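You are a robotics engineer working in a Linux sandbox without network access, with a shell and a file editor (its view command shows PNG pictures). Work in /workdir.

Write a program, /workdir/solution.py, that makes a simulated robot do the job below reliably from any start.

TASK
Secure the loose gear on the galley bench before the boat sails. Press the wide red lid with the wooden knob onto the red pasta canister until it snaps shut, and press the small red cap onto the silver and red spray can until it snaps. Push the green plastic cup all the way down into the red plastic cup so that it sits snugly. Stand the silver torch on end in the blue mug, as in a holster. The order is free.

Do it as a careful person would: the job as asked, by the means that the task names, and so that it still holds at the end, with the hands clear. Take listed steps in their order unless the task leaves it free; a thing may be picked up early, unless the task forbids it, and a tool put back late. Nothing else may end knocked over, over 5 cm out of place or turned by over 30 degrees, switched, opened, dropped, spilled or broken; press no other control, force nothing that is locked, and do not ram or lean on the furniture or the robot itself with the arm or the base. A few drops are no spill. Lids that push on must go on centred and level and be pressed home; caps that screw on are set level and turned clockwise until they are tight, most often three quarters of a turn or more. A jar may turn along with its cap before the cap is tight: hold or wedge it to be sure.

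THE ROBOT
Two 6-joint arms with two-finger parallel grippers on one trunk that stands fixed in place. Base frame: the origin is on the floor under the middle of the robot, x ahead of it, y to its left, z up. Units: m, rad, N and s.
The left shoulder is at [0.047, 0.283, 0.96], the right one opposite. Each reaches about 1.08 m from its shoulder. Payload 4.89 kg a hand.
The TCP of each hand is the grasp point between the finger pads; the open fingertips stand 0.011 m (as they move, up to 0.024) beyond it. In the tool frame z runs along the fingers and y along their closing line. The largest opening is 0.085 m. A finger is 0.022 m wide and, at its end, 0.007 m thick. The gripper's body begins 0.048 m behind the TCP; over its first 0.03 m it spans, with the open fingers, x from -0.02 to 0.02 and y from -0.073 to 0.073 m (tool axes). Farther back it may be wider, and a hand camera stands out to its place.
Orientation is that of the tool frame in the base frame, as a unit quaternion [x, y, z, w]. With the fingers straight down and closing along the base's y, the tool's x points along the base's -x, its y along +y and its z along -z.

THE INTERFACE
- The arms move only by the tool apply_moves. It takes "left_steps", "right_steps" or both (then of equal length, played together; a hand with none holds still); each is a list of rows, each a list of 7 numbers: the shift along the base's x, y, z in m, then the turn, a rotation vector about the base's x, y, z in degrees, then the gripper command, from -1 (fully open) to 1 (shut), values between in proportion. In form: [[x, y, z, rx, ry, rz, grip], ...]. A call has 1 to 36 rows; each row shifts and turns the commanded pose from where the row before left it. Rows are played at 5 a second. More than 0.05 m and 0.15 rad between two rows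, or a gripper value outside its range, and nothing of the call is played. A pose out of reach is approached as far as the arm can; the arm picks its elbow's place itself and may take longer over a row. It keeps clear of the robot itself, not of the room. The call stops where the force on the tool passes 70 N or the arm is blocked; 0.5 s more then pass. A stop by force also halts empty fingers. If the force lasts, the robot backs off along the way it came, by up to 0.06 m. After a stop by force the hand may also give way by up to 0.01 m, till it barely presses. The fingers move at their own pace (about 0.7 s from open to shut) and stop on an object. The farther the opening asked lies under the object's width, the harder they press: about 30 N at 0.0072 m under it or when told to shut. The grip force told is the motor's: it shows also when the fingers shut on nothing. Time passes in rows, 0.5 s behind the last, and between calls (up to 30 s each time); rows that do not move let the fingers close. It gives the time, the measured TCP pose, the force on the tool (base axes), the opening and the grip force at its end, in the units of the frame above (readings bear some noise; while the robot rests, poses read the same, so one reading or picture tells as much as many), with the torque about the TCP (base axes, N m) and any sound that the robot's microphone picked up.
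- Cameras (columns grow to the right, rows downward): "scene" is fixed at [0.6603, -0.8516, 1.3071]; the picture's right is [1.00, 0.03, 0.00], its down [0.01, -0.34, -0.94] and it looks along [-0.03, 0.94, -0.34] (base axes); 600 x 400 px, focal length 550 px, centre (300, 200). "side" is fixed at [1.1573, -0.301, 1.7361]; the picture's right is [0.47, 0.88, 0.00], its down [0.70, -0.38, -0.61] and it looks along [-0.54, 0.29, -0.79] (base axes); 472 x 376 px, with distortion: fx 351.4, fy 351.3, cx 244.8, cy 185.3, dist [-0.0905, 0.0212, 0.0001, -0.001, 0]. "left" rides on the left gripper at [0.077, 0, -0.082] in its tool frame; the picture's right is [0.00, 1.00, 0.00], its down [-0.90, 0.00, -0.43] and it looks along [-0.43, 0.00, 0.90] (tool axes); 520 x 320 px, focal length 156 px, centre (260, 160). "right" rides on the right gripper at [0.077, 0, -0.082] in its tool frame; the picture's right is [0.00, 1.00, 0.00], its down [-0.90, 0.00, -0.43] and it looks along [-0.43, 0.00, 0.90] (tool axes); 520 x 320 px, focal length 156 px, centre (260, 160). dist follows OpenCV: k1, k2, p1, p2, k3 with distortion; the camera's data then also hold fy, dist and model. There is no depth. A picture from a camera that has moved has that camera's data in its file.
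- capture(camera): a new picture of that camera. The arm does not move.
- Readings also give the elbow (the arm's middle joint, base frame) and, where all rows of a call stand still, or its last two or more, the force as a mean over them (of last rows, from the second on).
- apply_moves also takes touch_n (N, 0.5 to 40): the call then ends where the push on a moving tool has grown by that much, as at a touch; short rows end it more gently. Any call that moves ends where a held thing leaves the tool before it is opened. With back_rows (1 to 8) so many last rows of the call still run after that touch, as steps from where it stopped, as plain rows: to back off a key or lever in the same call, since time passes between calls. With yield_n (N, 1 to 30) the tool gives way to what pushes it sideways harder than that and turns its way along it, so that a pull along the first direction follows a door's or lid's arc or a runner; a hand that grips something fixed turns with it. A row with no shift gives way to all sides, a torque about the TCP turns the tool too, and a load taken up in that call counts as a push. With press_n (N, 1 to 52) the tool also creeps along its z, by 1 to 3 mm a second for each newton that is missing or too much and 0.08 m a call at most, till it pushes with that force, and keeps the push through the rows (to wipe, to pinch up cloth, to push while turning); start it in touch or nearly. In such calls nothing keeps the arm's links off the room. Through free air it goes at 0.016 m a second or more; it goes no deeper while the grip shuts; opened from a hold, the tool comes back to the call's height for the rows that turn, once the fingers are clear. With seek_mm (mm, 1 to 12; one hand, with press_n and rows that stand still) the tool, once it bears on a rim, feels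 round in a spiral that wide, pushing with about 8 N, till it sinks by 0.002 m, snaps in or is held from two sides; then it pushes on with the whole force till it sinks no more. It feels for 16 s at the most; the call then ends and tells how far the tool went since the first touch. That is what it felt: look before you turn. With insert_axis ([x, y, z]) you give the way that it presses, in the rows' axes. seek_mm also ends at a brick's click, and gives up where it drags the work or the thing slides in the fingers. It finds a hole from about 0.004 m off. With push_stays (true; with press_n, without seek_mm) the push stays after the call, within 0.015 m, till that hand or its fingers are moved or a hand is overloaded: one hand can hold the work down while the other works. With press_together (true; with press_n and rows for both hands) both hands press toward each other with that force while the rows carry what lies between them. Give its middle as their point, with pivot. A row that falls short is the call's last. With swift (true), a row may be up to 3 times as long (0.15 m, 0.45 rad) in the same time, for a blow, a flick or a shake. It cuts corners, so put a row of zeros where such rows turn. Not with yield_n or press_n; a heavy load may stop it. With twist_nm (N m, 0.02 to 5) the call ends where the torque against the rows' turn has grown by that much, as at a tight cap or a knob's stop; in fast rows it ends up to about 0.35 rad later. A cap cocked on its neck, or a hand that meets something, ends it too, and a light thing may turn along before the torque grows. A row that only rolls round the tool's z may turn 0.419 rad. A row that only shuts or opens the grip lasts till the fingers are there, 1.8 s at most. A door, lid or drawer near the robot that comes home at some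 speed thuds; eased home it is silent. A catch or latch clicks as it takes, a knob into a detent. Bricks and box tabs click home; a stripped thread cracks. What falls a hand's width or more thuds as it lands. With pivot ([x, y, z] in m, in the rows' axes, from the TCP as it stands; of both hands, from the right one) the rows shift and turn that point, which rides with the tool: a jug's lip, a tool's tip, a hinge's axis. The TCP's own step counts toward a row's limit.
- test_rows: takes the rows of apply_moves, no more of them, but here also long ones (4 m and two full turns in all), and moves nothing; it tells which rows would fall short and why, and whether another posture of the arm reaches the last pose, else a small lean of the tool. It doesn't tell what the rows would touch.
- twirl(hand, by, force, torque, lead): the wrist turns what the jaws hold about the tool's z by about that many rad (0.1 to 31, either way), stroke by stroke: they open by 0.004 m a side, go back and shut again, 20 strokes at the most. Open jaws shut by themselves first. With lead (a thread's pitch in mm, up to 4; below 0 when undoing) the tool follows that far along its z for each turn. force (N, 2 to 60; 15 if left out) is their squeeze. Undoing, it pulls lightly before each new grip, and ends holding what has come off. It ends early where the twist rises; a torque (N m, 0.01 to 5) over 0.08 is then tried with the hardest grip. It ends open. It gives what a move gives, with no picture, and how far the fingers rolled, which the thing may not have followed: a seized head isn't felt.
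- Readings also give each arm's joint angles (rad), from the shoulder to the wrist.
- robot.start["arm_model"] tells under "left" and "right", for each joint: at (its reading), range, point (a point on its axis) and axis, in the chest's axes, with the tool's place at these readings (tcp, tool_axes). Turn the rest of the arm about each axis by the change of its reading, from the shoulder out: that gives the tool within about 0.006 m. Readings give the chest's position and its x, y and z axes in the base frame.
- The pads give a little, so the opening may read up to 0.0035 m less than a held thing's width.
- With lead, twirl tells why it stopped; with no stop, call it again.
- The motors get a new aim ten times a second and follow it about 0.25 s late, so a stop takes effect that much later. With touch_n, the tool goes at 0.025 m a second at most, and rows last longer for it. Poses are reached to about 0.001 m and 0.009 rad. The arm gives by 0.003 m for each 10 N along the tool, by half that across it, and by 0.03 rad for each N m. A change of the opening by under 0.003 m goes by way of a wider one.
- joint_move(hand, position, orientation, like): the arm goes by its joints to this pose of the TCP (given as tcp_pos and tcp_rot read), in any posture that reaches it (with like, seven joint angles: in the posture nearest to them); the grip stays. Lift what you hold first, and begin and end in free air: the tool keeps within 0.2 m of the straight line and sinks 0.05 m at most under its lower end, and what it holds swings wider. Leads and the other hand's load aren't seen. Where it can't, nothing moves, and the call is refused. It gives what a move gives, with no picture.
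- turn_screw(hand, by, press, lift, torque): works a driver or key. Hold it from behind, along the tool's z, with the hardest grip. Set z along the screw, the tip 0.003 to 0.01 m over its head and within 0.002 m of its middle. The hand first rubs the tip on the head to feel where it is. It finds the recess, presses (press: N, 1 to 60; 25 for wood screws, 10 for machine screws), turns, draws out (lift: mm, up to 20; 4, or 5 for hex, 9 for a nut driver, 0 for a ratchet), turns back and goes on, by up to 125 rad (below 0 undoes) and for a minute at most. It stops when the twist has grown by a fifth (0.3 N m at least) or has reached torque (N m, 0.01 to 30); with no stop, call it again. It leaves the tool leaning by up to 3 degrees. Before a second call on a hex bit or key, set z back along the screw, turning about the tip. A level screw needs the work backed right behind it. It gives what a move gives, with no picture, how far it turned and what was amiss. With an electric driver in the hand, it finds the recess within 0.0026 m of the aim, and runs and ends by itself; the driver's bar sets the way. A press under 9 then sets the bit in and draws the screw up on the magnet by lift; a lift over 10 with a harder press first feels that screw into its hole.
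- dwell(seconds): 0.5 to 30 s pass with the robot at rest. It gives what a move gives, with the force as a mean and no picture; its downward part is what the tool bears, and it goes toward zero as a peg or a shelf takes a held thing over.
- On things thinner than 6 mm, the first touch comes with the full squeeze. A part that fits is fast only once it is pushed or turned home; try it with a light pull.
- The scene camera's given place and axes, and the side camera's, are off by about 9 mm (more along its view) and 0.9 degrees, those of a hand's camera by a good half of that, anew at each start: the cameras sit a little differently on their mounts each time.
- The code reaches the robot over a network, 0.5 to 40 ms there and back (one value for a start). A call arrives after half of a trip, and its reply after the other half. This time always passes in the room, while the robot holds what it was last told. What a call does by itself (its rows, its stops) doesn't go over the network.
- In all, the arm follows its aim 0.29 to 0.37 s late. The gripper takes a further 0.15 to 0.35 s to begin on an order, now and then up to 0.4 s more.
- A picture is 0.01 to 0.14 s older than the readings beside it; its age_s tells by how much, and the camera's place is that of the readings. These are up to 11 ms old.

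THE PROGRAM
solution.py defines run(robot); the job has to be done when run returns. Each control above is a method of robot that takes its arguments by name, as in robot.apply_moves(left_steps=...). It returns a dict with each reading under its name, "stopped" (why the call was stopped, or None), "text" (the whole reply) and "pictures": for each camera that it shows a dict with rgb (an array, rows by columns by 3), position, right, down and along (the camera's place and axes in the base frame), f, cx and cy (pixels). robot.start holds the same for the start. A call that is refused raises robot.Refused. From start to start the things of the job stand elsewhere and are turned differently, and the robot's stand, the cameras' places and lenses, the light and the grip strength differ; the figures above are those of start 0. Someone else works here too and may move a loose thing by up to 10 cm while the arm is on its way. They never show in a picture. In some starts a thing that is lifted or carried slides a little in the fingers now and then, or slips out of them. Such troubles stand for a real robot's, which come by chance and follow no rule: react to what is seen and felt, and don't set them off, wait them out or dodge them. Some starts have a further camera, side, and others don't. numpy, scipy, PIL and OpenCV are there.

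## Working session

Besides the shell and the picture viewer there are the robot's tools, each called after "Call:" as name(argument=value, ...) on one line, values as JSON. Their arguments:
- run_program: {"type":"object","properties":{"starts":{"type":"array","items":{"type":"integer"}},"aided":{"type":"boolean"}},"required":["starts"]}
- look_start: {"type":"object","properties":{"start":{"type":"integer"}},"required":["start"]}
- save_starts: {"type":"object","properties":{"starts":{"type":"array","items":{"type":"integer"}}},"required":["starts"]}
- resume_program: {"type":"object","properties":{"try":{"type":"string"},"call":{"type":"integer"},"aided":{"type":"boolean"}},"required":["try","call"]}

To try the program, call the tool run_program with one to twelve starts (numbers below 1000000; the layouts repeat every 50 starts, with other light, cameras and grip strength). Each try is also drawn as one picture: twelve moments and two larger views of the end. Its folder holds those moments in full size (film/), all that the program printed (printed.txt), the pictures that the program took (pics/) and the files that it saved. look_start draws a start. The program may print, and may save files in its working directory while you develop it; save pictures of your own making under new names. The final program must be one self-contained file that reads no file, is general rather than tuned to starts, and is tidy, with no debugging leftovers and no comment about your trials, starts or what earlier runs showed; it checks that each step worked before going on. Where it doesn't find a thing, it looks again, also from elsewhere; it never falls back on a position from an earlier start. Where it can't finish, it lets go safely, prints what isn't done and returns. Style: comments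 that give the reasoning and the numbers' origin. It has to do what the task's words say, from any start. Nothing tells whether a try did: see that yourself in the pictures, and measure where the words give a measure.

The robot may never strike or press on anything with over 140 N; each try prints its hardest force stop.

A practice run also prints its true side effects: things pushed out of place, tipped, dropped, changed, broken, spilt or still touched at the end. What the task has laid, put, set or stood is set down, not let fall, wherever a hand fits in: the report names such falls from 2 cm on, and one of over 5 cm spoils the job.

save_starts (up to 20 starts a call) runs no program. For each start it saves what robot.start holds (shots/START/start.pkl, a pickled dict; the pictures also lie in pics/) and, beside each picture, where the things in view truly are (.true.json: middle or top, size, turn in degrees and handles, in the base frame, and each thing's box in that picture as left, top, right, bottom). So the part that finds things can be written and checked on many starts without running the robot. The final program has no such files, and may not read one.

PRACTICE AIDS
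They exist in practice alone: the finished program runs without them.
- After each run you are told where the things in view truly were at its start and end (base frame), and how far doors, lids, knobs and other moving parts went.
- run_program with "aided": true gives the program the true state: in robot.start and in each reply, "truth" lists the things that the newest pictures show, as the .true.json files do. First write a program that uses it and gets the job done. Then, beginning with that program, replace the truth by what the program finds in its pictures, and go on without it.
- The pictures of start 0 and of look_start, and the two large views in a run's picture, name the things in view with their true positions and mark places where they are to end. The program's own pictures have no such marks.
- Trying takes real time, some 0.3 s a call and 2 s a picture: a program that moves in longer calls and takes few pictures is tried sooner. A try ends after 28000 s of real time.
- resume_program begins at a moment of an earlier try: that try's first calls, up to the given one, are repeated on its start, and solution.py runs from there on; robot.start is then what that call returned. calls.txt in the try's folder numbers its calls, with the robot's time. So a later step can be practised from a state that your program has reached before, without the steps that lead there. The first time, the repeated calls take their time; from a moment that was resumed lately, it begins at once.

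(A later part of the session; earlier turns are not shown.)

```bash
cd /workdir && cat src/50_bench.py dev/trace.py
```

```text
# ---------------------------------------------------------------- finding one's way about the bench

# In the order in which they are sought: each one found is masked out for those that look like it.
KINDS = [GREEN_CUP, CANISTER, LID, MUG, RED_CUP, CAP, CAN, TORCH]
WHOLE_BENCH = (0.42, -0.6), (1.1, 0.68)       # as far as the arms reach
LIKELY, SURE = 0.35, 0.5                      # worth a closer look; not reached by any look-alike
# Poses of the right hand that show its half of the bench from all sides; the left mirrors them.
SURVEY = np.array([(0.60, -0.22, 1.22, 0, 0), (0.84, -0.20, 1.15, 0, 0.26), (0.66, -0.40, 1.12, -1.3, -0.26),
                   (0.70, -0.17, 1.12, 1.3, 0), (0.62, -0.24, 1.13, 2.6, -0.35)])
PARKED = np.array([0.38, -0.55, 1.25, 0, 0])


def for_hand(hand, pose):
    return pose * [1, -1, 1, -1, 1] if hand == "left" else pose


class Bench:
    """What is known of the bench, and how the arms move and look about on it."""

    def __init__(self, robot):
        self.robot = robot
        self.arms = [Arm(robot, hand) for hand in HANDS]
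        self.things = {}              # by kind: where it was last seen; held and lost things are left out
        self.lost = {}                # by kind: where to begin looking for it
        self.views = {}               # by kind: pictures that show it where it is now
        self.rounds = 0               # how often the whole bench was looked over
        self.clutter = None

    @property
    def holder(self):
        return next((arm for arm in self.arms if arm.held), None)

    def costs(self, arm, poses, opening=None, held=None, handled=()):
        return strain(arm.hand, poses, arm.opening if opening is None else opening, self.things.values(),
                      self.clutter, held or arm.held, handled)

    def go(self, arm, goal):
        """Takes the arm to a pose through free air, once the other arm is parked; gives whether it could."""
        corners = route(arm.hand, arm.pose, goal, lambda poses: self.costs(arm, poses))
        if corners is None:
            return False
        for other in self.arms:
            if other is not arm:
                self.park(other)
        arm.move(*corners)
        return True

    def travel(self, arm, goal):
        if not self.go(arm, goal):
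            raise Trouble(f"the {arm.hand} arm has no clear way")

    def park(self, arm):
        parked = for_hand(arm.hand, PARKED)
        if np.linalg.norm(arm.tcp - parked[:3]) > 0.02:
            corners = route(arm.hand, arm.pose, parked, lambda poses: self.costs(arm, poses))
            if corners is None:
                raise Trouble(f"the {arm.hand} arm has no clear way back")
            arm.move(*corners)

    def rise(self, arm, height):
        arm.move(highest(arm.hand, arm.pose, height))

    def about(self, arm, tcp, tool):
        """The things that can hide one another, with the arm's load as it is at this pose."""
        return [*self.things.values(), *([arm.held.moved(tool, tcp)] if arm.held else [])]

    def shown(self, arm, thing, pose):
        """How many points of a thing's outline the arm's camera would see from a pose."""
        tcp, tool = pose[:3], tool_axes(pose)
        return len(Sight(arm.camera, tcp, tool, arm.opening, self.about(arm, tcp, tool)).shows(thing)[0])

    def look(self, arm):
        picture = self.robot.capture(camera=arm.hand)["pictures"][arm.hand]
        return View(arm.camera, picture, arm.opening, self.about(arm, arm.tcp, arm.tool))

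    def look_at(self, arm, thing, height, turns, count):
        """Pictures of a thing from so many sides, with the TCP at a height and one of these (yaw, lean)."""
        poses = np.array([(*(thing.middle + away * level(way))[:2], height, *turn_)
                          for way, away, turn_ in product(YAWS[::3], (0.07, 0.12, 0.18), turns)])
        costs = self.costs(arm, poses)
        poses, costs = poses[costs < 3], costs[costs < 3]
        rays = poses[:, :3] + tool_axes(poses) @ arm.camera.place - thing.middle
        merits = [self.shown(arm, thing, pose) for pose in poses] / dot(rays, rays) ** 0.25 / (1 + costs)
        views = []
        for pose in poses[peaks(unit(rays), merits, count + 2, 0.6)]:
            if len(views) < count and self.go(arm, pose):
                views.append(self.look(arm))
        return views

    def look_all_round(self):
        """Pictures of the whole bench, each time from somewhat different places."""
        aside = 0.06 * min(self.rounds, 1) * level(2.4 * self.rounds)
        self.rounds += 1
        views = []
        for arm in [self.holder] if self.holder else self.arms:
            for pose in SURVEY:
                pose = for_hand(arm.hand, pose + [*aside, 0, 0])
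                pose[2] = max(pose[2], arm.safe_height)
                if arm.held:
                    pose[4] = arm.pose[4]
                if self.go(arm, pose):
                    views.append(self.look(arm))
        return views

    def survey(self):
        """Finds the things, and by them how the cameras sit on the hands."""
        views, cameras = self.look_all_round(), [arm.camera for arm in self.arms]
        # A wrong guess or two is outvoted here, and the true cameras then tell right from wrong.
        painted = [kind for kind in KINDS if kind.painted]
        guesses = [thing for kind in painted for thing in standing(kind, views, *WHOLE_BENCH)[:1]]
        fit(guesses, views, cameras=cameras, reaches=(8, 6, 4, 3, 2))
        for kind in KINDS:
            self.find(kind, views, *WHOLE_BENCH)
            for view in views:
                view.things = list(self.things.values())
        fitted = fit(self.things.values(), views, cameras=cameras, reaches=(3, 2, 2))
        self.things = {thing.kind: thing for thing, _ in fitted}
        self.clutter = Clutter(views, list(self.things.values()))

    def find(self, kind, views, low, high):
        """Seeks a thing between two corners of the bench: as it is kept, fallen over, or on its target."""
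        job = next((job for job in JOBS if job.kind is kind), None)
        rivals = [thing for thing in self.things.values() if thing.kind is not kind and thing.foot[2] < BENCH + 0.03]
        ways = [lying, standing] if kind is TORCH else [standing, lying]
        best, sureness = None, LIKELY
        for way in ways if job and self.clutter else ways[:1]:      # only what was handled can have fallen over
            for candidate in way(kind, views, low, high) if sureness < SURE else ():
                if any(rival.distance(candidate.middle) < 0.01 for rival in rivals):
                    continue
                thing, sure = best_of([candidate], views)
                if thing and self.clutter:                # what was there all along is a look-alike
                    sure -= 0.2 * np.mean(self.clutter.top(thing.surface()) > BENCH + 0.02)
                if sure > sureness:
                    best, sureness = thing, sure
        if job and job.target in self.things and sureness < SURE:
            thing, sure = best_of(perched(kind, self.things[job.target], job.seat, views), views, LOOSE)
            if sure > sureness and covering(thing, views) > 0.5:
                best = thing
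        if best:
            self.note(best, views)
        return best is not None

    def note(self, thing, views=()):
        self.things[thing.kind], self.views[thing.kind] = thing, list(views)
        self.lost.pop(thing.kind, None)

    def lose(self, kind):
        self.lost[kind] = self.things.pop(kind).middle

    def locate(self, kind):
        """Finds a lost thing, first round its last place and then on the whole bench; gives whether it did."""
        if kind in self.lost:
            place = self.lost.pop(kind)
            arm = self.holder or self.arms[int(place[1] < 0)]
            turns = [arm.pose[3:]] if arm.held else list(product(YAWS[::9], (0, 0.45)))
            views = self.look_at(arm, Thing(kind, np.append(place[:2], BENCH), UP), arm.safe_height, turns, 3)
            if views:                 # it may have been moved by 0.1 m, or have rolled somewhat farther
                self.find(kind, views, place[:2] - 0.16, place[:2] + 0.16)
        if kind not in self.things:
            views = self.look_all_round()
            return bool(views) and self.find(kind, views, *WHOLE_BENCH)
        return True

    def confirm(self, kind, view):
        """Checks in a new picture that a thing is still there, and betters its place."""
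        thing = self.things[kind]
        if len(view.shows(thing)[0]) < 30:
            return
        views = [view] + [v for v in self.views[kind] if np.linalg.norm(v.eye - thing.middle) < 0.3]
        if abs(thing.axis[2]) < 0.2:
            # A lying thing's long sides fit just as well when it is shifted along them or turned round.
            thing = refit(thing, [laid(kind, thing.middle + shift * thing.axis, bearing(thing.axis) + flip)
                                  for shift, flip in product(np.arange(-0.06, 0.061, 0.005), (0, np.pi))], view)[0]
        if fit([thing], [view])[0][1] < 0.4:
            self.lose(kind)
            raise Trouble(f"the {kind.name} is not where it was")
        # Older pictures help only if the thing has not been moved since.
        (thing, _), = fit([thing], [view])
        views = [v for v in views if v is view or fit([thing], [v], 0 * ON_BENCH, reaches=(2,))[0][1] > 0.4]
        self.note(fit([thing], views, reaches=(3, 2, 2))[0][0], views)

    def resting_places(self, kind, near):
        """Ways to stand or lay a thing on free parts of the bench, behind its rail; the nearest first."""
        places = grid((0.62, -0.45), (0.92, 0.46), 0.04, BENCH).reshape(-1, 3)
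        others = [thing for thing in self.things.values() if thing.kind is not kind]
        for place in sorted(places, key=lambda place: np.linalg.norm((place - near)[:2])):
            ways = [laid(kind, place, yaw) for yaw in YAWS[::3]] if kind is TORCH else [Thing(kind, place, UP)]
            for thing in ways:
                points = thing.surface()
                if (self.clutter.top(points).max() <= BENCH
                        and all(other.distance(points, with_handle=True).min() > 0.03 for other in others)):
                    yield thing



# ======== development only ========
import pickle as _pk, time as _tm, traceback as _tb, functools as _ft
np.set_printoptions(precision=1,suppress=True,linewidth=200)
class _Log:
    def __init__(s,robot):
        s.r=robot; s.start=robot.start; s.Refused=robot.Refused; s.log=[('start',{},s.pack(robot.start))]; s.truth=[]; s.clock=0
    def pack(s,rep):
        rep=dict(rep)
        if rep.get('pictures'): rep['pictures']={c:{**p,'rgb':cv2.imencode('.png',p['rgb'])[1]} for c,p in rep['pictures'].items() if c in HANDS}
        return rep
    def __getattr__(s,name):
        def f(**kw):
            rep=getattr(s.r,name)(**kw); s.log.append((name,kw,s.pack(rep)))
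            if 'clock' in rep: s.clock=rep['clock']
            if name=='capture': s.truth=rep.get('truth') or []
            if name=='apply_moves' and ('seek_mm' in kw or rep['stopped'] or rep.get('heard') or 'touch_n' in kw and kw['touch_n']!=4):
                h='left' if 'left_steps' in kw else 'right'
                _p('move',h,'SEEK' if 'seek_mm' in kw else kw.get('touch_n'),'z %.4f'%rep[h+'_tcp_pos'][2],'F',rep[h+'_wrist_force'],'w',rep[h+'_gripper_width'],rep.get('heard',''),str(rep['stopped'])[:60])
            return rep
        return f
_R=None; _OUT=[]
def _p(*a): _OUT.append('%3d %5.1f '%(len(_R.log)-1,_R.clock)+' '.join(map(str,a)))
def _true(kind,near):
    best=None
    for t in _R.truth:
        n=t['name']
        ok={LID:n=='lid' and max(t['size'])>.1 and t['size'][0]<.12,CAP:n=='lid' and abs(t['size'][0]-.066)<.003,CAN:n=='penetrating oil can',CANISTER:n=='canister',TORCH:n=='torch',MUG:n=='mug blue',RED_CUP:n=='plastic cup',GREEN_CUP:n=='plastic cup'}[kind]
        if ok:
            c=np.array(t['centre'] if 'centre' in t else t['top'])
            if best is None or np.linalg.norm(c-near)<np.linalg.norm(best[0]-near): best=c,t.get('tilt')
    return best
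def _err(th):
    t=_true(th.kind,th.middle)
    return '%s at %s'%(th.kind.name,(th.middle*1000).round())+(' err %s tilt %.1f/%s'%((th.middle-t[0])*1000,np.degrees(np.arccos(min(th.axis[2],1))),t[1]) if t else '')
def _wrap(name,after):
    f=getattr(Galley,name)
    def g(self,*a,**k):
        r=f(self,*a,**k); after(self,r,*a); return r
    setattr(Galley,name,g)
_fit=fit; _LAST=[0]
_FITS=[None]
def fit(*a,**k):
    r=_fit(*a,**k); _LAST.append(r[0][1] if r else 0); _FITS[0]=r; return r
_cov=covering
def covering(*a):
    r=_cov(*a); _p('  covering %.2f'%r); return r
_best=best_of; _BEST=[]
def best_of(c,*a,**k):
    import sys
    r=_best(c,*a,**k); who=sys._getframe(1).f_code.co_name; _BEST.append(r)
    if who=='inspect' or who=='find' and r[1]>.33: _p(' ',who,r[0] and _err(r[0]),r[0] and r[0].axis,'%.2f'%r[1])
    return r
_wrap('survey',lambda s,r:_p('cams',*[a.camera.error*1000 for a in s.arms]))
_wrap('confirm',lambda s,r,k,v:_p('confirm',_err(s.things[k]),'n',len(v.shows(s.things[k])[0]),'sup %.2f'%_LAST[-1]))
def _ml(s,r,j,a,v):
    (t,u),(t2,u2)=_BEST[-2:]
    _p('load',_err(a.load),'held',a.held.foot*1000,'seen',t and (t.middle-a.load.middle)@a.tool*1000,'%.2f alt %.2f'%(u,u2),t2 and (t2.middle-a.load.middle)@a.tool*1000,'w',a.opening)
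_wrap('measure_load',_ml)
def _before(name,fn):
    f=getattr(Galley,name)
    def g(self,*a,**k):
        fn(self,*a); return f(self,*a,**k)
    setattr(Galley,name,g)
_before('take',lambda s,j,a,g:_p('TAKE',j.kind.name,a.hand,g[:3]*1000,np.degrees(g[3:])))
_before('set_down',lambda s,j,a,g:_p('SETDOWN',g.middle*1000,g.axis))
_before('press',lambda s,j:_p('PRESS'))
_before('let_go',lambda s,j,a,t:_p('letgo',a.tcp*1000,np.degrees(a.pose[3:]),'foot-goal',(a.load.foot-t.foot)*1000,'f',a.read('grasp_force')))
_wrap('inspect',lambda s,r,j:_p('inspect',s.done(j),j.kind in s.things and (s.things[j.kind].foot-s.things[j.target].at(j.seat))*1000))
_STATE={}
def _st(s,v,a): _STATE[len(_R.log)-1]=dict(hand=a.hand,err=a.camera.error.copy(),opening=a.opening,held=a.held and a.held.kind.name,clutter=None,things=[(t.kind.name,t.foot,t.axis) for t in v.things])
_wrap('look',_st)
_print=print
def print(*a): _p('PRINT',*a); _print(*a)
_run=run
def run(robot):
    global _R
    _R=_Log(robot); t=_tm.process_time()
    try: _run(_R)
    except Exception: _p(_tb.format_exc()); _print(_tb.format_exc())
    finally:
        import resource; _p('cpu %.0f rss %d'%(_tm.process_time()-t,resource.getrusage(resource.RUSAGE_SELF).ru_maxrss/1000))
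        _pk.dump((_R.log,_STATE),open('log.pkl','wb')); open('trace.txt','w').write('\n'.join(_OUT)+'\n')
```

```bash
cd /workdir && cat src/60_galley.py
```

```text
# ---------------------------------------------------------------- the work

EASY = 1.5                # a plan with less strain is not worth a regrasp


class Galley(Bench):
    """The steps of the work."""

    def __init__(self, robot):
        super().__init__(robot)
        self.home = set()             # the jobs whose thing was heard or felt to go home
        self.presses = 0              # how often the thing in hand was pressed since it was put on
        self.failed = []              # the grasps that met something on the way in, or came up empty

    def seat(self, job):
        """The job's thing as it is to end."""
        return Thing(job.kind, self.things[job.target].at(job.seat), UP)

    def on_target(self, job, thing):
        """Whether the thing's foot is on or in the target."""
        if job.target not in self.things:
            return False
        offset = thing.foot - self.seat(job).foot
        return np.linalg.norm(offset[:2]) < 0.03 and -0.015 < offset[2] < job.target.height - job.seat + 0.015

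    def headroom(self, job, goal):
        """How far above its goal a load is clear, even if it slides as far as it can and still be held."""
        rim = job.target.height - job.seat if self.on_target(job, goal) else 0
        return rim + max(0.025, job.kind.height - job.hold)

    def placing_costs(self, job, arm, held, goal):
        """What it costs, at each of the placings, to bring the load to a goal and let go of it."""
        poses = placings(held, goal)
        handled = [goal] + ([self.things[job.target]] if self.on_target(job, goal) else [])
        costs = sum(share * self.costs(arm, raised(poses, lift), job.opening, held, handled)
                    for share, lift in ((1, 0), (0.5, self.headroom(job, goal))))
        # Leaning the other way, the camera sees less of what lies below the load.
        return costs + 0.3 * poses[:, 4] ** 2 + 0.3 * ramp(-poses[:, 4], 0.3, 1.0) * goal.upright

    def choose(self, job, thing, goal):
        """The least strain with which the thing is brought to a goal, and the arm and the grasp for that."""
        poses = grasps(job, thing)
        bias = 0.3 * poses[:, 4] ** 2
        for failed in self.failed:    # shun its closing line and its lean
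            if np.linalg.norm(failed[:3] - thing.at(job.hold)) < 0.04:
                bias += np.cos(poses[:, 3] - failed[3]) ** 2 * np.cos(poses[:, 4] - failed[4]) ** 4
        options = [(np.inf, None, None)]
        for arm in self.arms:
            taking = sum(share * self.costs(arm, raised(poses, lift), job.opening, handled=[thing])
                         for share, lift in ((1, 0), (0.3, 0.05), (0.3, 0.11)))
            taking += bias + 0.02 * np.abs(np.nan_to_num(posture(arm.hand, poses)[0][:, 5]))
            putting = {}              # it depends only on how the thing lies in the fingers
            for pose, cost in zip(poses[np.isfinite(taking)], taking[np.isfinite(taking)]):
                held = in_tool(thing, pose)
                key = tuple(np.round(held.axis[::2], 2))
                if key not in putting:
                    putting[key] = self.placing_costs(job, arm, held, goal).min()
                options.append((cost + putting[key], arm, pose))
        return min(options, key=lambda option: option[0])

    def fetch(self, job):
        """Picks the thing up for its seat.  Where that is awkward, it is first put in a better place."""
        thing = self.things[job.kind]
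        cost, arm, grasp = self.choose(job, thing, self.seat(job))
        detour, least = None, cost - 0.5
        for rest in islice(self.resting_places(job.kind, thing.middle), 60):
            if cost < EASY or least < EASY:
                break
            onward = self.choose(job, rest, self.seat(job))[0]
            there, *how = self.choose(job, thing, rest) if onward < least else [np.inf]
            if there + onward < least:
                detour, least = (*how, rest), there + onward
        if detour:
            arm, grasp, rest = detour
            self.take(job, arm, grasp)
            self.set_down(job, arm, rest)
            cost, arm, grasp = self.choose(job, rest, self.seat(job))
        if np.isinf(cost):
            raise Trouble(f"no grasp brings the {job.kind.name} to the {job.target.name}")
        self.take(job, arm, grasp)

    def take(self, job, arm, grasp):
        """Picks the thing up, looking at it again on each stage of the way down."""
        planned = self.things[job.kind]
        clear = planned.surface()[:, 2].max() - grasp[2] + 0.026      # the fingertips are then above it
        self.failed.append(grasp)     # till it has proved good
        arm.set_opening(job.opening)
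        self.travel(arm, raised(grasp, clear + 0.07))
        for lift in (clear + 0.012, 0, 0):
            self.confirm(job.kind, self.look(arm))
            thing, pose = self.things[job.kind], grasp.copy()
            pose[:3] += thing.at(job.hold) - planned.at(job.hold)
            pose[3] += np.cross(planned.axis, thing.axis)[2]
            if np.linalg.norm((pose - grasp)[:3]) > 0.025 or thing.axis @ planned.axis < 0.95:
                self.failed.pop()
                raise Trouble(f"the {job.kind.name} needs another grasp")
            if np.linalg.norm(raised(pose, lift)[:3] - arm.tcp) > 0.001:
                arm.move(raised(pose, lift), guard=4)
        arm.set_opening(0)
        if abs(arm.opening - job.width) > 0.006:
            self.lose(job.kind)
            raise Trouble(f"the fingers did not close on the {job.kind.name}")
        self.failed.pop()
        self.home.discard(job)
        self.presses = 0
        # The fingers have drawn it into their middle plane.
        arm.hold(self.things.pop(job.kind))
        arm.held = Thing(job.kind, arm.held.foot * [1, 0, 1], unit(arm.held.axis * [1, 0, 1]))
        self.rise(arm, arm.tcp[2] + self.headroom(job, planned))
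        self.measure_load(job, arm, self.look(arm))

    def measure_load(self, job, arm, view):
        """Sees whether the load has slid or swung in the fingers."""
        if abs(arm.opening - job.width) > 0.012:
            raise Trouble(f"the {job.kind.name} has slipped out of the fingers")
        load, (x, y, z) = arm.load, arm.tool.T
        # Between the pads it can only swing about the closing line and slide across it, mostly down.
        freedom = block_diag([0.004 * x, 0.001 * y, 0.004 * z], [0.01 * x, 0.06 * y, 0.01 * z])
        swings = [turn(angle * y) for angle in np.radians(np.arange(-42, 43, 6))]
        slides = [aside * np.cross(y, UP) - down * UP
                  for aside, down in product((-0.008, 0, 0.008), np.arange(-0.015, 0.066, 0.005))]
        poses = [load.moved(swing, arm.tcp - swing @ arm.tcp + slide) for swing, slide in product(swings, slides)]
        seen, sure = refit(load, poses, view, freedom)
        # The grasp itself tells the place better than one picture does, unless that differs by over 4 mm.
        if sure > LIKELY and max(np.linalg.norm(seen.at(h) - load.at(h)) for h in (0, job.kind.height)) > 0.004:
            arm.hold(seen)

    def best_placing(self, job, arm, goal):
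        """The number of the placing that suits the arm best, or None."""
        rolls = posture(arm.hand, np.vstack([arm.pose, placings(arm.held, goal)]))[0][:, 5]
        costs = self.placing_costs(job, arm, arm.held, goal) + 0.02 * np.abs(np.nan_to_num(rolls[1:] - rolls[0]))
        return costs.argmin() if np.isfinite(costs.min()) else None

    def set_down(self, job, arm, rest):
        """Sets the load down on the bench, by touch."""
        way = self.best_placing(job, arm, rest)
        if way is None:
            raise Trouble(f"the {job.kind.name} can't be set down there")
        for lift in (0.06, 0.025):
            self.travel(arm, raised(placings(arm.held, rest)[way], lift))
            self.measure_load(job, arm, self.look(arm))
        if not arm.push(0.04, 2.5, 0.0015):
            raise Trouble(f"the {job.kind.name} did not meet the bench")
        self.let_go(job, arm, rest)

    def put_back(self, job, arm):
        """Frees the hand of a load that it can't bring home."""
        for rest in self.resting_places(job.kind, arm.load.middle):
            if self.best_placing(job, arm, rest) is not None:
                return self.set_down(job, arm, rest)
        raise Trouble(f"there is no room for the {job.kind.name}")

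    def put(self, job, arm, just_found):
        """Brings the load over its seat, looks at it and, unless just found, at the target, and lowers it home."""
        way, lift = self.best_placing(job, arm, self.seat(job)), self.headroom(job, self.seat(job))
        if way is None:
            self.put_back(job, arm)
            raise Trouble(f"the {job.target.name} is out of this grasp's reach")

        def above(height):
            return raised(placings(arm.held, self.seat(job))[way], height)

        # Where the load would hide half the target from right above, look from beside it first.
        if not just_found and self.shown(arm, self.things[job.target], above(lift)) < 100:
            for view in self.look_at(arm, self.things[job.target], above(lift + 0.01)[2], [above(0)[3:]], 1):
                self.measure_load(job, arm, view)
                self.confirm(job.target, view)
        self.travel(arm, above(lift))
        view = self.look(arm)
        self.measure_load(job, arm, view)
        if not just_found:
            self.confirm(job.target, view)

        over_rim = job.target.height - job.seat + 0.01
        arm.settle(above(lift))
        arm.settle(above(over_rim))
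        arm.heard = ""
        arm.push(over_rim - 0.005, 4, 0.004)              # gently, to 5 mm above the seat
        if job.snaps and arm.tcp[2] > above(job.lead)[2]:
            arm.seek()
        early = arm.tcp[2] - above(0)[2]
        if early > job.lead and "snap" not in arm.heard:
            self.rise(arm, above(lift)[2])
            self.put_back(job, arm)   # the bench sets it straight for a new grasp
            raise Trouble(f"the {job.kind.name} met the {job.target.name} too early")
        if not arm.push(max(early, 0) + 0.012, job.push, 0.001) and "snap" not in arm.heard:
            self.lose(job.target)
            raise Trouble(f"the {job.kind.name} did not meet the {job.target.name}")
        if "snap" in arm.heard if job.snaps else arm.tcp[2] < above(0.002)[2]:
            self.home.add(job)
        self.let_go(job, arm, self.seat(job))

    def let_go(self, job, arm, thing):
        """Opens before it lifts, or the fingers would pull a lid off again."""
        arm.set_opening(job.opening)
        arm.held = None
        self.note(thing)
        self.rise(arm, max(thing.surface()[:, 2].max(), arm.tcp[2]) + 0.05)

    def press(self, job):
        """Presses the thing home with the fingertips, which can't slide as the grip can."""
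        (opening, height), seat = job.tips, self.seat(job)
        poses = np.array([(*seat.at(height), yaw, lean) for yaw, lean in product(YAWS, LEANS)])
        tool = tool_axes(poses)
        # Leaning fingers meet it with their lower corners.
        poses[:, :3] -= finger_reach(opening) * tool[..., 2] + 0.011 * np.sign(poses[:, 4:].round(3)) * tool[..., 0]
        costs = np.array([self.costs(arm, poses, opening, handled=[seat, self.things[job.target]])
                          + 2 * poses[:, 4] ** 2 - 0.02 * np.cos(poses[:, 3] - arm.pose[3])
                          + 0.1 * np.linalg.norm(arm.tcp - seat.foot) for arm in self.arms])
        if np.isinf(costs.min()):
            raise Trouble(f"the {job.kind.name} is out of reach")
        hand, way = np.unravel_index(costs.argmin(), costs.shape)
        arm, pose = self.arms[hand], poses[way]
        clear = self.things[job.kind].surface()[:, 2].max() - seat.at(height)[2] + 0.015
        arm.set_opening(opening)
        self.travel(arm, raised(pose, clear + 0.03))
        arm.settle(raised(pose, clear))
        arm.heard = ""
        self.presses += 1
        arm.push(clear + 0.004, 3, 0.003)
        met = arm.push(arm.tcp[2] - pose[2] + 0.012, job.push + 5 * self.presses, 0.001)
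        if met and ("snap" in arm.heard or arm.tcp[2] < pose[2] + 0.002):
            self.home.add(job)
        self.rise(arm, pose[2] + clear + 0.025)

    def inspect(self, job):
        """Looks from two sides at the target, and at how the thing sits on it."""
        seat = self.seat(job)
        arm = min(self.arms, key=lambda arm: np.linalg.norm(arm.tcp - seat.foot))
        views = self.look_at(arm, seat, seat.at(job.kind.height)[2] + 0.05, [arm.pose[3:], (0, 0), (0, 0.45)], 2)
        if not views:
            raise Trouble(f"the {job.target.name} can't be looked at")
        (target, support), = fit([self.things[job.target]], views)
        if support > 0.4:
            self.note(target, views)
        thing, sure = best_of(perched(job.kind, self.things[job.target], job.seat, views), views, LOOSE)
        if sure < 0.25 or covering(thing, views) < 0.5:
            self.lose(job.kind)
            if support <= 0.4:
                self.lose(job.target)
            raise Trouble(f"the {job.kind.name} is not on the {job.target.name}")
        self.note(thing, views)

    def sits(self, job, aside, high, tilt):
        """Whether the thing, as last seen, is within these bounds of its seat at the level of the target's top."""
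        if job.kind not in self.things:
            return False
        thing, rim = self.things[job.kind], job.target.height - job.seat
        offset = thing.at(rim) - self.seat(job).at(rim)
        return np.linalg.norm(offset[:2]) < aside and -0.015 < offset[2] < high and thing.axis[2] > np.cos(tilt)

    def done(self, job):
        """The torch may stand anywhere on the mug's floor; the others must be home by ear or touch, and look it."""
        return job in self.home and self.sits(job, 0.007, 0.005, 0.1) if job.tips else self.sits(job, 0.03, 0.015, 0.5)

    def do(self, job):
        """One attempt at a job, from wherever it stands; gives whether it is then done."""
        if self.clutter is None:
            self.survey()
        just_found = self.holder and job.target not in self.things
        for kind in [job.target, *([] if self.holder else [job.kind]), *self.lost]:
            if not self.locate(kind) and kind in (job.kind, job.target):
                raise Trouble(f"the {kind.name} is not to be seen")
        # What its target already guides needs only a press.  A lid that this doesn't help is put on anew.
        guided = job.tips and self.sits(job, 0.01, job.lead + 0.004, 0.25) and not (job.snaps and self.presses > 1)
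        if not guided and not self.done(job):
            if not self.holder:
                self.fetch(job)
            self.put(job, self.holder, just_found)
            self.inspect(job)
        elif not self.done(job):
            self.press(job)
            self.inspect(job)
        return self.done(job)

    def recover(self, job):
        """After trouble, lets things come to rest, sees what the hands still hold, and gets them clear."""
        reading = self.robot.dwell(seconds=1.0)
        for arm in self.arms:
            arm.reading = reading
            if arm.held and abs(arm.opening - job.width) > 0.012:
                self.lost[job.kind], arm.held = arm.load.middle, None
            if arm.held is None and arm.grip > 0.9:
                arm.set_opening(job.opening)
            self.rise(arm, arm.safe_height)

    def finish(self, job):
        """Works at a job till it is done or plainly can't be; gives whether it is."""
        self.presses = 0
        for attempt in range(8):
            try:
                if attempt:
                    self.recover(job)
                if self.do(job):
                    return True
            except (Trouble, self.robot.Refused) as trouble:
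                print(f"Beginning again: {trouble}.")
        for _ in range(2):
            with suppress(Trouble, self.robot.Refused):
                self.recover(job)
                if self.holder:
                    self.put_back(job, self.holder)
        if self.holder:               # as a last resort, lower it onto whatever lies below
            arm = self.holder
            with suppress(Trouble, self.robot.Refused):
                arm.push(arm.tcp[2] - BENCH, 2.5, 0.005)
                self.let_go(job, arm, arm.load)
            arm.held = None
        return False


def run(robot):
    galley = Galley(robot)
    for job in JOBS:
        if not galley.finish(job):
            print(f"Not done: {job.text}.")
    for arm in galley.arms:
        with suppress(Trouble, robot.Refused):            # the hands touch nothing already
            galley.rise(arm, arm.safe_height)
```

Call:
run_program(starts=[213,214,215,216,217,218,219], aided=true)

```text
start 213: the program ran to its end; ended at 285 s after 129 calls; force stops 0; side effects: none; picture: runs/041_start213/film.png
truly, at the start (base frame, m): canister middle [0.871, -0.221, 0.927], turned 5.0 degrees; penetrating oil can middle [0.49, 0.467, 0.941], turned 138.0 degrees; plastic cup middle [0.786, 0.258, 0.911], turned 52.0 degrees; spare beaker top [0.76, 0.074, 0.864], turned -136.0 degrees; torch middle [0.534, 0.217, 0.882], turned 176.0 degrees; mug blue top [0.587, -0.1, 0.864], turned 150.0 degrees; lid middle [0.61, 0.43, 0.883], turned -90.0 degrees; kettle lid middle [0.725, -0.767, 1.045], turned -90.0 degrees; dish brush middle [0.735, 0.57, 0.88], turned -88.0 degrees; stove kettle middle [0.725, -0.75, 1.02], turned -90.0 degrees; dish cloth middle [0.84, 0.281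, 0.862]; plastic cup middle [0.76, 0.074, 0.91], turned -136.0 degrees
truly, at the end (base frame, m): canister middle [0.87, -0.221, 0.927], turned 5.0 degrees; penetrating oil can middle [0.491, 0.467, 0.941], turned 137.0 degrees; plastic cup middle [0.76, 0.073, 0.954], turned 42.0 degrees; spare beaker top [0.76, 0.072, 0.864], turned -137.0 degrees; torch middle [0.584, -0.1, 0.946], turned -22.0 degrees; mug blue top [0.587, -0.1, 0.864], turned 150.0 degrees; plastic cup middle [0.76, 0.072, 0.91], turned -137.0 degrees; cereal bowl middle [0.9, -0.01, 0.894], turned -90.0 degrees; dish cloth middle [0.84, 0.281, 0.862]; teaspoon middle [0.995, 0.0, 0.867], turned -85.0 degrees; lid middle [0.869, -0.221, 1.002], turned 130.0 degrees; enamel mug middle [0.574, -0.093, 0.9], turned 150.0 degrees; side plate middle [1.087, 0.29, 0.87], turned -90.0 degrees; enamel mug middle [1.14, 0.015, 0.9], turned -170.0 degrees; funnel middle [1.015, -0.18, 0.922], turned -90.0 degrees; water bottle middle [1.14, -0.085, 0.966], turned -90.0 degrees
truly, parts that move: spray bottle trigger turns from 0 (shut) to 20 (open) degrees: -0 at the start, -0 to -0 on the way, -0 at the end; kitchen scale tare button slides from 0 (shut) to 2 (open) mm: -0 at the start, -0 to -0 on the way, -0 at the end; dial turns from 0 (shut) to 355 (open) degrees: 0 at the start, 0 to 0 on the way, 0 at the end; water pump switch turns from 0 (shut) to 40 (open) degrees: 40 at the start, 40 to 40 on the way, 40 at the end

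start 214: the program ran to its end; ended at 561 s after 250 calls; force stops 0; side effects: spare beaker tipped; spare beaker was pushed out of place; picture: runs/041_start214/film.png
truly, at the start (base frame, m): canister middle [0.83, -0.203, 0.927], turned 170.0 degrees; penetrating oil can middle [0.685, 0.204, 0.941], turned -173.0 degrees; plastic cup middle [0.782, 0.233, 0.911], turned 14.0 degrees; spare beaker top [0.806, 0.036, 0.864], turned -169.0 degrees; torch middle [0.546, 0.02, 0.882], turned 84.0 degrees; mug blue top [0.64, -0.127, 0.864], turned 85.0 degrees; enamel mug middle [0.641, -0.112, 0.9], turned 85.0 degrees; lid middle [0.64, -0.31, 0.882], turned -90.0 degrees; plastic cup middle [0.806, 0.036, 0.91], turned -169.0 degrees
truly, at the end (base frame, m): canister middle [0.83, -0.203, 0.927], turned 169.0 degrees; penetrating oil can middle [0.685, 0.205, 0.941], turned -173.0 degrees; plastic cup middle [0.659, 0.112, 0.91], turned -33.0 degrees; spare beaker top [0.55, 0.123, 0.889], turned -24.0 degrees; torch middle [0.641, -0.127, 0.946], turned -62.0 degrees; mug blue top [0.64, -0.127, 0.864], turned 85.0 degrees; lid middle [0.685, 0.205, 1.013], turned -111.0 degrees; plastic cup middle [0.539, 0.078, 0.893], turned -24.0 degrees; enamel mug middle [0.641, -0.112, 0.9], turned 85.0 degrees; lid middle [0.83, -0.203, 1.003], turned -80.0 degrees; dish cloth middle [0.89, 0.281, 0.862]; cereal bowl middle [0.95, -0.01, 0.894], turned -90.0 degrees
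truly, parts that move: top drawer unit drawer slides from 0 (shut) to 475 (open) mm: 0 at the start, 0 to 0 on the way, 0 at the end; spray bottle trigger turns from 0 (shut) to 20 (open) degrees: -0 at the start, -0 to -0 on the way, -0 at the end; kitchen scale tare button slides from 0 (shut) to 2 (open) mm: -0 at the start, -0 to -0 on the way, -0 at the end
Beginning again: the torch is not where it was.
Beginning again: the red cup is not where it was.
Beginning again: the red cup is not to be seen.
Beginning again: the red cup is not to be seen.
Beginning again: the red cup is not to be seen.
Beginning again: the red cup is not to be seen.
Beginning again: the red cup is not to be seen.
Beginning again: the red cup is not to be seen.
Not done: push the green cup into the red cup.

start 215: the program ran to its end; ended at 289 s after 125 calls; force stops 0; side effects: none; picture: runs/041_start215/film.png
truly, at the start (base frame, m): canister middle [0.816, -0.221, 0.927], turned 165.0 degrees; penetrating oil can middle [0.688, 0.229, 0.941], turned 4.0 degrees; plastic cup middle [0.898, 0.212, 0.911], turned 146.0 degrees; spare beaker top [0.763, -0.042, 0.864], turned -86.0 degrees; torch middle [0.613, 0.128, 0.882], turned -11.0 degrees; mug blue top [0.562, -0.057, 0.864], turned -93.0 degrees; enamel mug middle [0.561, -0.072, 0.9], turned -93.0 degrees; lid middle [0.66, 0.43, 0.883], turned -90.0 degrees; lid middle [0.64, -0.31, 0.882], turned -90.0 degrees
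truly, at the end (base frame, m): canister middle [0.816, -0.221, 0.927], turned 165.0 degrees; penetrating oil can middle [0.689, 0.23, 0.941], turned 4.0 degrees; plastic cup middle [0.763, -0.042, 0.954], turned 127.0 degrees; spare beaker top [0.763, -0.042, 0.864], turned -85.0 degrees; torch middle [0.564, -0.063, 0.946], turned 128.0 degrees; mug blue top [0.562, -0.057, 0.864], turned -93.0 degrees; plastic cup middle [0.763, -0.042, 0.91], turned -85.0 degrees; lid middle [0.689, 0.23, 1.013], turned -110.0 degrees; lid middle [0.816, -0.221, 1.003], turned -80.0 degrees; cereal bowl middle [0.95, -0.01, 0.894], turned -90.0 degrees; enamel mug middle [0.561, -0.072, 0.9], turned -93.0 degrees; teaspoon middle [1.045, 0.0, 0.867], turned -85.0 degrees; dish cloth middle [0.89, 0.281, 0.862]; funnel middle [1.065, -0.18, 0.922], turned -90.0 degrees; lid middle [1.19, -0.085, 1.07], turned -90.0 degrees; flask cup middle [1.19, -0.18, 1.092], turned -90.0 degrees
truly, parts that move: top drawer unit drawer slides from 0 (shut) to 475 (open) mm: 0 at the start, 0 to 0 on the way, 0 at the end; kitchen scale tare button slides from 0 (shut) to 2 (open) mm: -0 at the start, -0 to -0 on the way, -0 at the end; spray bottle trigger turns from 0 (shut) to 20 (open) degrees: -0 at the start, -0 to -0 on the way, -0 at the end; pan locker door turns from 0 (shut) to 108 (open) degrees: 0 at the start, 0 to 0 on the way, 0 at the end

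start 216: the program ran to its end; ended at 292 s after 132 calls; force stops 0; side effects: none; picture: runs/041_start216/film.png
truly, at the start (base frame, m): canister middle [0.758, -0.203, 0.927], turned -123.0 degrees; penetrating oil can middle [0.535, 0.247, 0.941], turned -59.0 degrees; plastic cup middle [0.904, 0.216, 0.911], turned 124.0 degrees; spare beaker top [0.75, 0.033, 0.864], turned -26.0 degrees; torch middle [0.546, 0.073, 0.882], turned -125.0 degrees; mug blue top [0.562, -0.171, 0.864], turned 29.0 degrees; enamel mug middle [0.575, -0.164, 0.9], turned 29.0 degrees; lid middle [0.61, 0.43, 0.883], turned -90.0 degrees; lid middle [0.59, -0.31, 0.882], turned -90.0 degrees; plastic cup middle [0.75, 0.033, 0.91], turned -26.0 degrees
truly, at the end (base frame, m): canister middle [0.758, -0.203, 0.927], turned -123.0 degrees; penetrating oil can middle [0.536, 0.247, 0.941], turned -59.0 degrees; plastic cup middle [0.75, 0.032, 0.955], turned 116.0 degrees; spare beaker top [0.75, 0.032, 0.864], turned -23.0 degrees; torch middle [0.557, -0.171, 0.946], turned -11.0 degrees; mug blue top [0.562, -0.171, 0.864], turned 29.0 degrees; lid middle [0.758, -0.203, 1.003], turned -80.0 degrees; plastic cup middle [0.75, 0.032, 0.91], turned -23.0 degrees; cereal bowl middle [0.9, -0.01, 0.894], turned -90.0 degrees; teaspoon middle [0.995, 0.0, 0.867], turned -85.0 degrees; enamel mug middle [0.575, -0.164, 0.9], turned 29.0 degrees; funnel middle [1.015, -0.18, 0.922], turned -90.0 degrees; lid middle [1.14, -0.085, 1.07], turned -90.0 degrees; flask cup middle [1.14, -0.18, 1.092], turned -90.0 degrees; lid middle [0.536, 0.247, 1.013], turned -110.0 degrees; water bottle middle [1.14, -0.085, 0.966], turned -90.0 degrees
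truly, parts that move: top drawer unit drawer slides from 0 (shut) to 475 (open) mm: 0 at the start, 0 to 0 on the way, 0 at the end; spray bottle trigger turns from 0 (shut) to 20 (open) degrees: -0 at the start, -0 to -0 on the way, -0 at the end; kitchen scale tare button slides from 0 (shut) to 2 (open) mm: -0 at the start, -0 to -0 on the way, -0 at the end

start 217: the program ran to its end; ended at 389 s after 187 calls; force stops 0; side effects: none; picture: runs/041_start217/film.png
truly, at the start (base frame, m): canister middle [0.829, -0.273, 0.927], turned 85.0 degrees; penetrating oil can middle [0.598, 0.486, 0.941], turned -101.0 degrees; plastic cup middle [0.866, 0.188, 0.911], turned -76.0 degrees; spare beaker top [0.738, -0.108, 0.864], turned -135.0 degrees; torch middle [0.549, 0.013, 0.882], turned 138.0 degrees; mug blue top [0.591, -0.16, 0.864], turned 145.0 degrees; enamel mug middle [0.579, -0.151, 0.9], turned 145.0 degrees; lid middle [0.61, 0.38, 0.883], turned -90.0 degrees; lid middle [0.59, -0.36, 0.882], turned -90.0 degrees; plastic cup middle [0.738, -0.108, 0.91], turned -135.0 degrees
truly, at the end (base frame, m): canister middle [0.829, -0.273, 0.927], turned 85.0 degrees; penetrating oil can middle [0.599, 0.485, 0.941], turned -101.0 degrees; plastic cup middle [0.738, -0.108, 0.954], turned -87.0 degrees; spare beaker top [0.738, -0.108, 0.864], turned -135.0 degrees; torch middle [0.586, -0.16, 0.946], turned -17.0 degrees; mug blue top [0.591, -0.16, 0.864], turned 145.0 degrees; lid middle [0.829, -0.273, 1.003], turned -79.0 degrees; plastic cup middle [0.738, -0.108, 0.91], turned -135.0 degrees; enamel mug middle [0.579, -0.151, 0.9], turned 145.0 degrees; cereal bowl middle [0.9, -0.06, 0.894], turned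 -90.0 degrees; funnel middle [1.015, -0.23, 0.922], turned -90.0 degrees; kitchen scale middle [0.84, -0.445, 0.869], turned -90.0 degrees; teaspoon middle [0.995, -0.05, 0.867], turned -85.0 degrees; spray bottle trigger middle [1.117, -0.306, 1.085], turned to -0.0 degrees (shut 0.0, open 20.0); kitchen scale tare button middle [0.754, -0.5, 0.879], slid to -0.0 (shut 0.0, open 0.002); flask cup middle [1.14, -0.23, 1.092], turned -90.0 degrees
truly, parts that move: top drawer unit drawer slides from 0 (shut) to 475 (open) mm: 0 at the start, 0 to 0 on the way, 0 at the end; spray bottle trigger turns from 0 (shut) to 20 (open) degrees: -0 at the start, -0 to -0 on the way, -0 at the end; kitchen scale tare button slides from 0 (shut) to 2 (open) mm: -0 at the start, -0 to -0 on the way, -0 at the end; dial turns from 0 (shut) to 355 (open) degrees: 0 at the start, 0 to 0 on the way, 0 at the end
Beginning again: the right arm was stopped: stopped in row 8 (right hand): the held thing left the tool; the commanded pose is now the measured one.
Beginning again: the torch has slipped out of the fingers.

start 218: the program ran to its end; ended at 318 s after 140 calls; force stops 0; side effects: none; picture: runs/041_start218/film.png
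truly, at the start (base frame, m): canister middle [0.73, -0.25, 0.927], turned -90.0 degrees; penetrating oil can middle [0.658, 0.2, 0.941], turned -102.0 degrees; plastic cup middle [0.808, 0.219, 0.911], turned 4.0 degrees; spare beaker top [0.843, -0.214, 0.864], turned -167.0 degrees; torch middle [0.538, 0.165, 0.882], turned 114.0 degrees; mug blue top [0.662, -0.058, 0.864], turned 172.0 degrees; lid middle [0.59, -0.36, 0.882], turned -90.0 degrees; enamel mug middle [0.647, -0.056, 0.9], turned 172.0 degrees; lid middle [0.61, 0.38, 0.883], turned -90.0 degrees; plastic cup middle [0.843, -0.214, 0.91], turned -167.0 degrees
truly, at the end (base frame, m): canister middle [0.73, -0.25, 0.927], turned -90.0 degrees; penetrating oil can middle [0.658, 0.2, 0.941], turned -102.0 degrees; plastic cup middle [0.843, -0.213, 0.954], turned -66.0 degrees; spare beaker top [0.843, -0.213, 0.864], turned -167.0 degrees; torch middle [0.659, -0.055, 0.946], turned -52.0 degrees; mug blue top [0.662, -0.058, 0.864], turned 172.0 degrees; lid middle [0.73, -0.25, 1.003], turned -80.0 degrees; plastic cup middle [0.843, -0.213, 0.91], turned -167.0 degrees; spray bottle trigger middle [1.117, -0.306, 1.085], turned to -0.0 degrees (shut 0.0, open 20.0); flask cup middle [1.14, -0.23, 1.092], turned -90.0 degrees; funnel middle [1.015, -0.23, 0.922], turned -90.0 degrees; lid middle [1.14, -0.135, 1.07], turned -90.0 degrees; kitchen scale middle [0.84, -0.445, 0.869], turned -90.0 degrees; vacuum flask middle [1.14, -0.23, 0.986], turned -90.0 degrees; spray bottle middle [1.13, -0.34, 0.995], turned -70.0 degrees; cereal bowl middle [0.9, -0.06, 0.894], turned -90.0 degrees
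truly, parts that move: spray bottle trigger turns from 0 (shut) to 20 (open) degrees: -0 at the start, -0 to -0 on the way, -0 at the end; kitchen scale tare button slides from 0 (shut) to 2 (open) mm: -0 at the start, -0 to -0 on the way, -0 at the end; pan locker door turns from 0 (shut) to 108 (open) degrees: 0 at the start, 0 to 0 on the way, 0 at the end
Beginning again: the torch is not where it was.

start 219: the program ran to its end; ended at 282 s after 123 calls; force stops 0; side effects: none; picture: runs/041_start219/film.png
truly, at the start (base frame, m): canister middle [0.918, -0.268, 0.927], turned 81.0 degrees; penetrating oil can middle [0.534, 0.389, 0.941], turned 151.0 degrees; plastic cup middle [0.776, 0.144, 0.911], turned -41.0 degrees; spare beaker top [0.791, -0.214, 0.864], turned 173.0 degrees; torch middle [0.56, 0.035, 0.882], turned -67.0 degrees; mug blue top [0.601, -0.184, 0.864], turned 154.0 degrees; enamel mug middle [0.588, -0.178, 0.9], turned 154.0 degrees; lid middle [0.64, -0.36, 0.882], turned -90.0 degrees; lid middle [0.66, 0.38, 0.883], turned -90.0 degrees; plastic cup middle [0.791, -0.214, 0.91], turned 173.0 degrees
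truly, at the end (base frame, m): canister middle [0.918, -0.268, 0.927], turned 81.0 degrees; penetrating oil can middle [0.534, 0.389, 0.941], turned 151.0 degrees; plastic cup middle [0.793, -0.214, 0.954], turned -67.0 degrees; spare beaker top [0.793, -0.214, 0.864], turned 172.0 degrees; torch middle [0.602, -0.186, 0.946], turned 120.0 degrees; mug blue top [0.601, -0.184, 0.864], turned 154.0 degrees; lid middle [0.918, -0.268, 1.003], turned -80.0 degrees; plastic cup middle [0.793, -0.214, 0.91], turned 172.0 degrees; cereal bowl middle [0.95, -0.06, 0.894], turned -90.0 degrees; lid middle [0.534, 0.389, 1.013], turned -90.0 degrees; enamel mug middle [0.587, -0.178, 0.9], turned 154.0 degrees; funnel middle [1.065, -0.23, 0.922], turned -90.0 degrees; teaspoon middle [1.045, -0.05, 0.867], turned -85.0 degrees; lid middle [1.19, -0.135, 1.07], turned -90.0 degrees; flask cup middle [1.19, -0.23, 1.092], turned -90.0 degrees; spray bottle trigger middle [1.167, -0.306, 1.085], turned to -0.0 degrees (shut 0.0, open 20.0)
truly, parts that move: top drawer unit drawer slides from 0 (shut) to 475 (open) mm: 0 at the start, 0 to 0 on the way, 0 at the end; spray bottle trigger turns from 0 (shut) to 20 (open) degrees: -0 at the start, -0 to -0 on the way, -0 at the end; kitchen scale tare button slides from 0 (shut) to 2 (open) mm: -0 at the start, -0 to -0 on the way, -0 at the end; second drawer unit drawer slides from 0 (shut) to 475 (open) mm: 0 at the start, 0 to 0 on the way, 0 at the end; third drawer unit drawer slides from 0 (shut) to 475 (open) mm: 0 at the start, 0 to 0 on the way, 0 at the end; pan locker door turns from 0 (shut) to 108 (open) degrees: 0 at the start, 0 to 0 on the way, 0 at the end
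```

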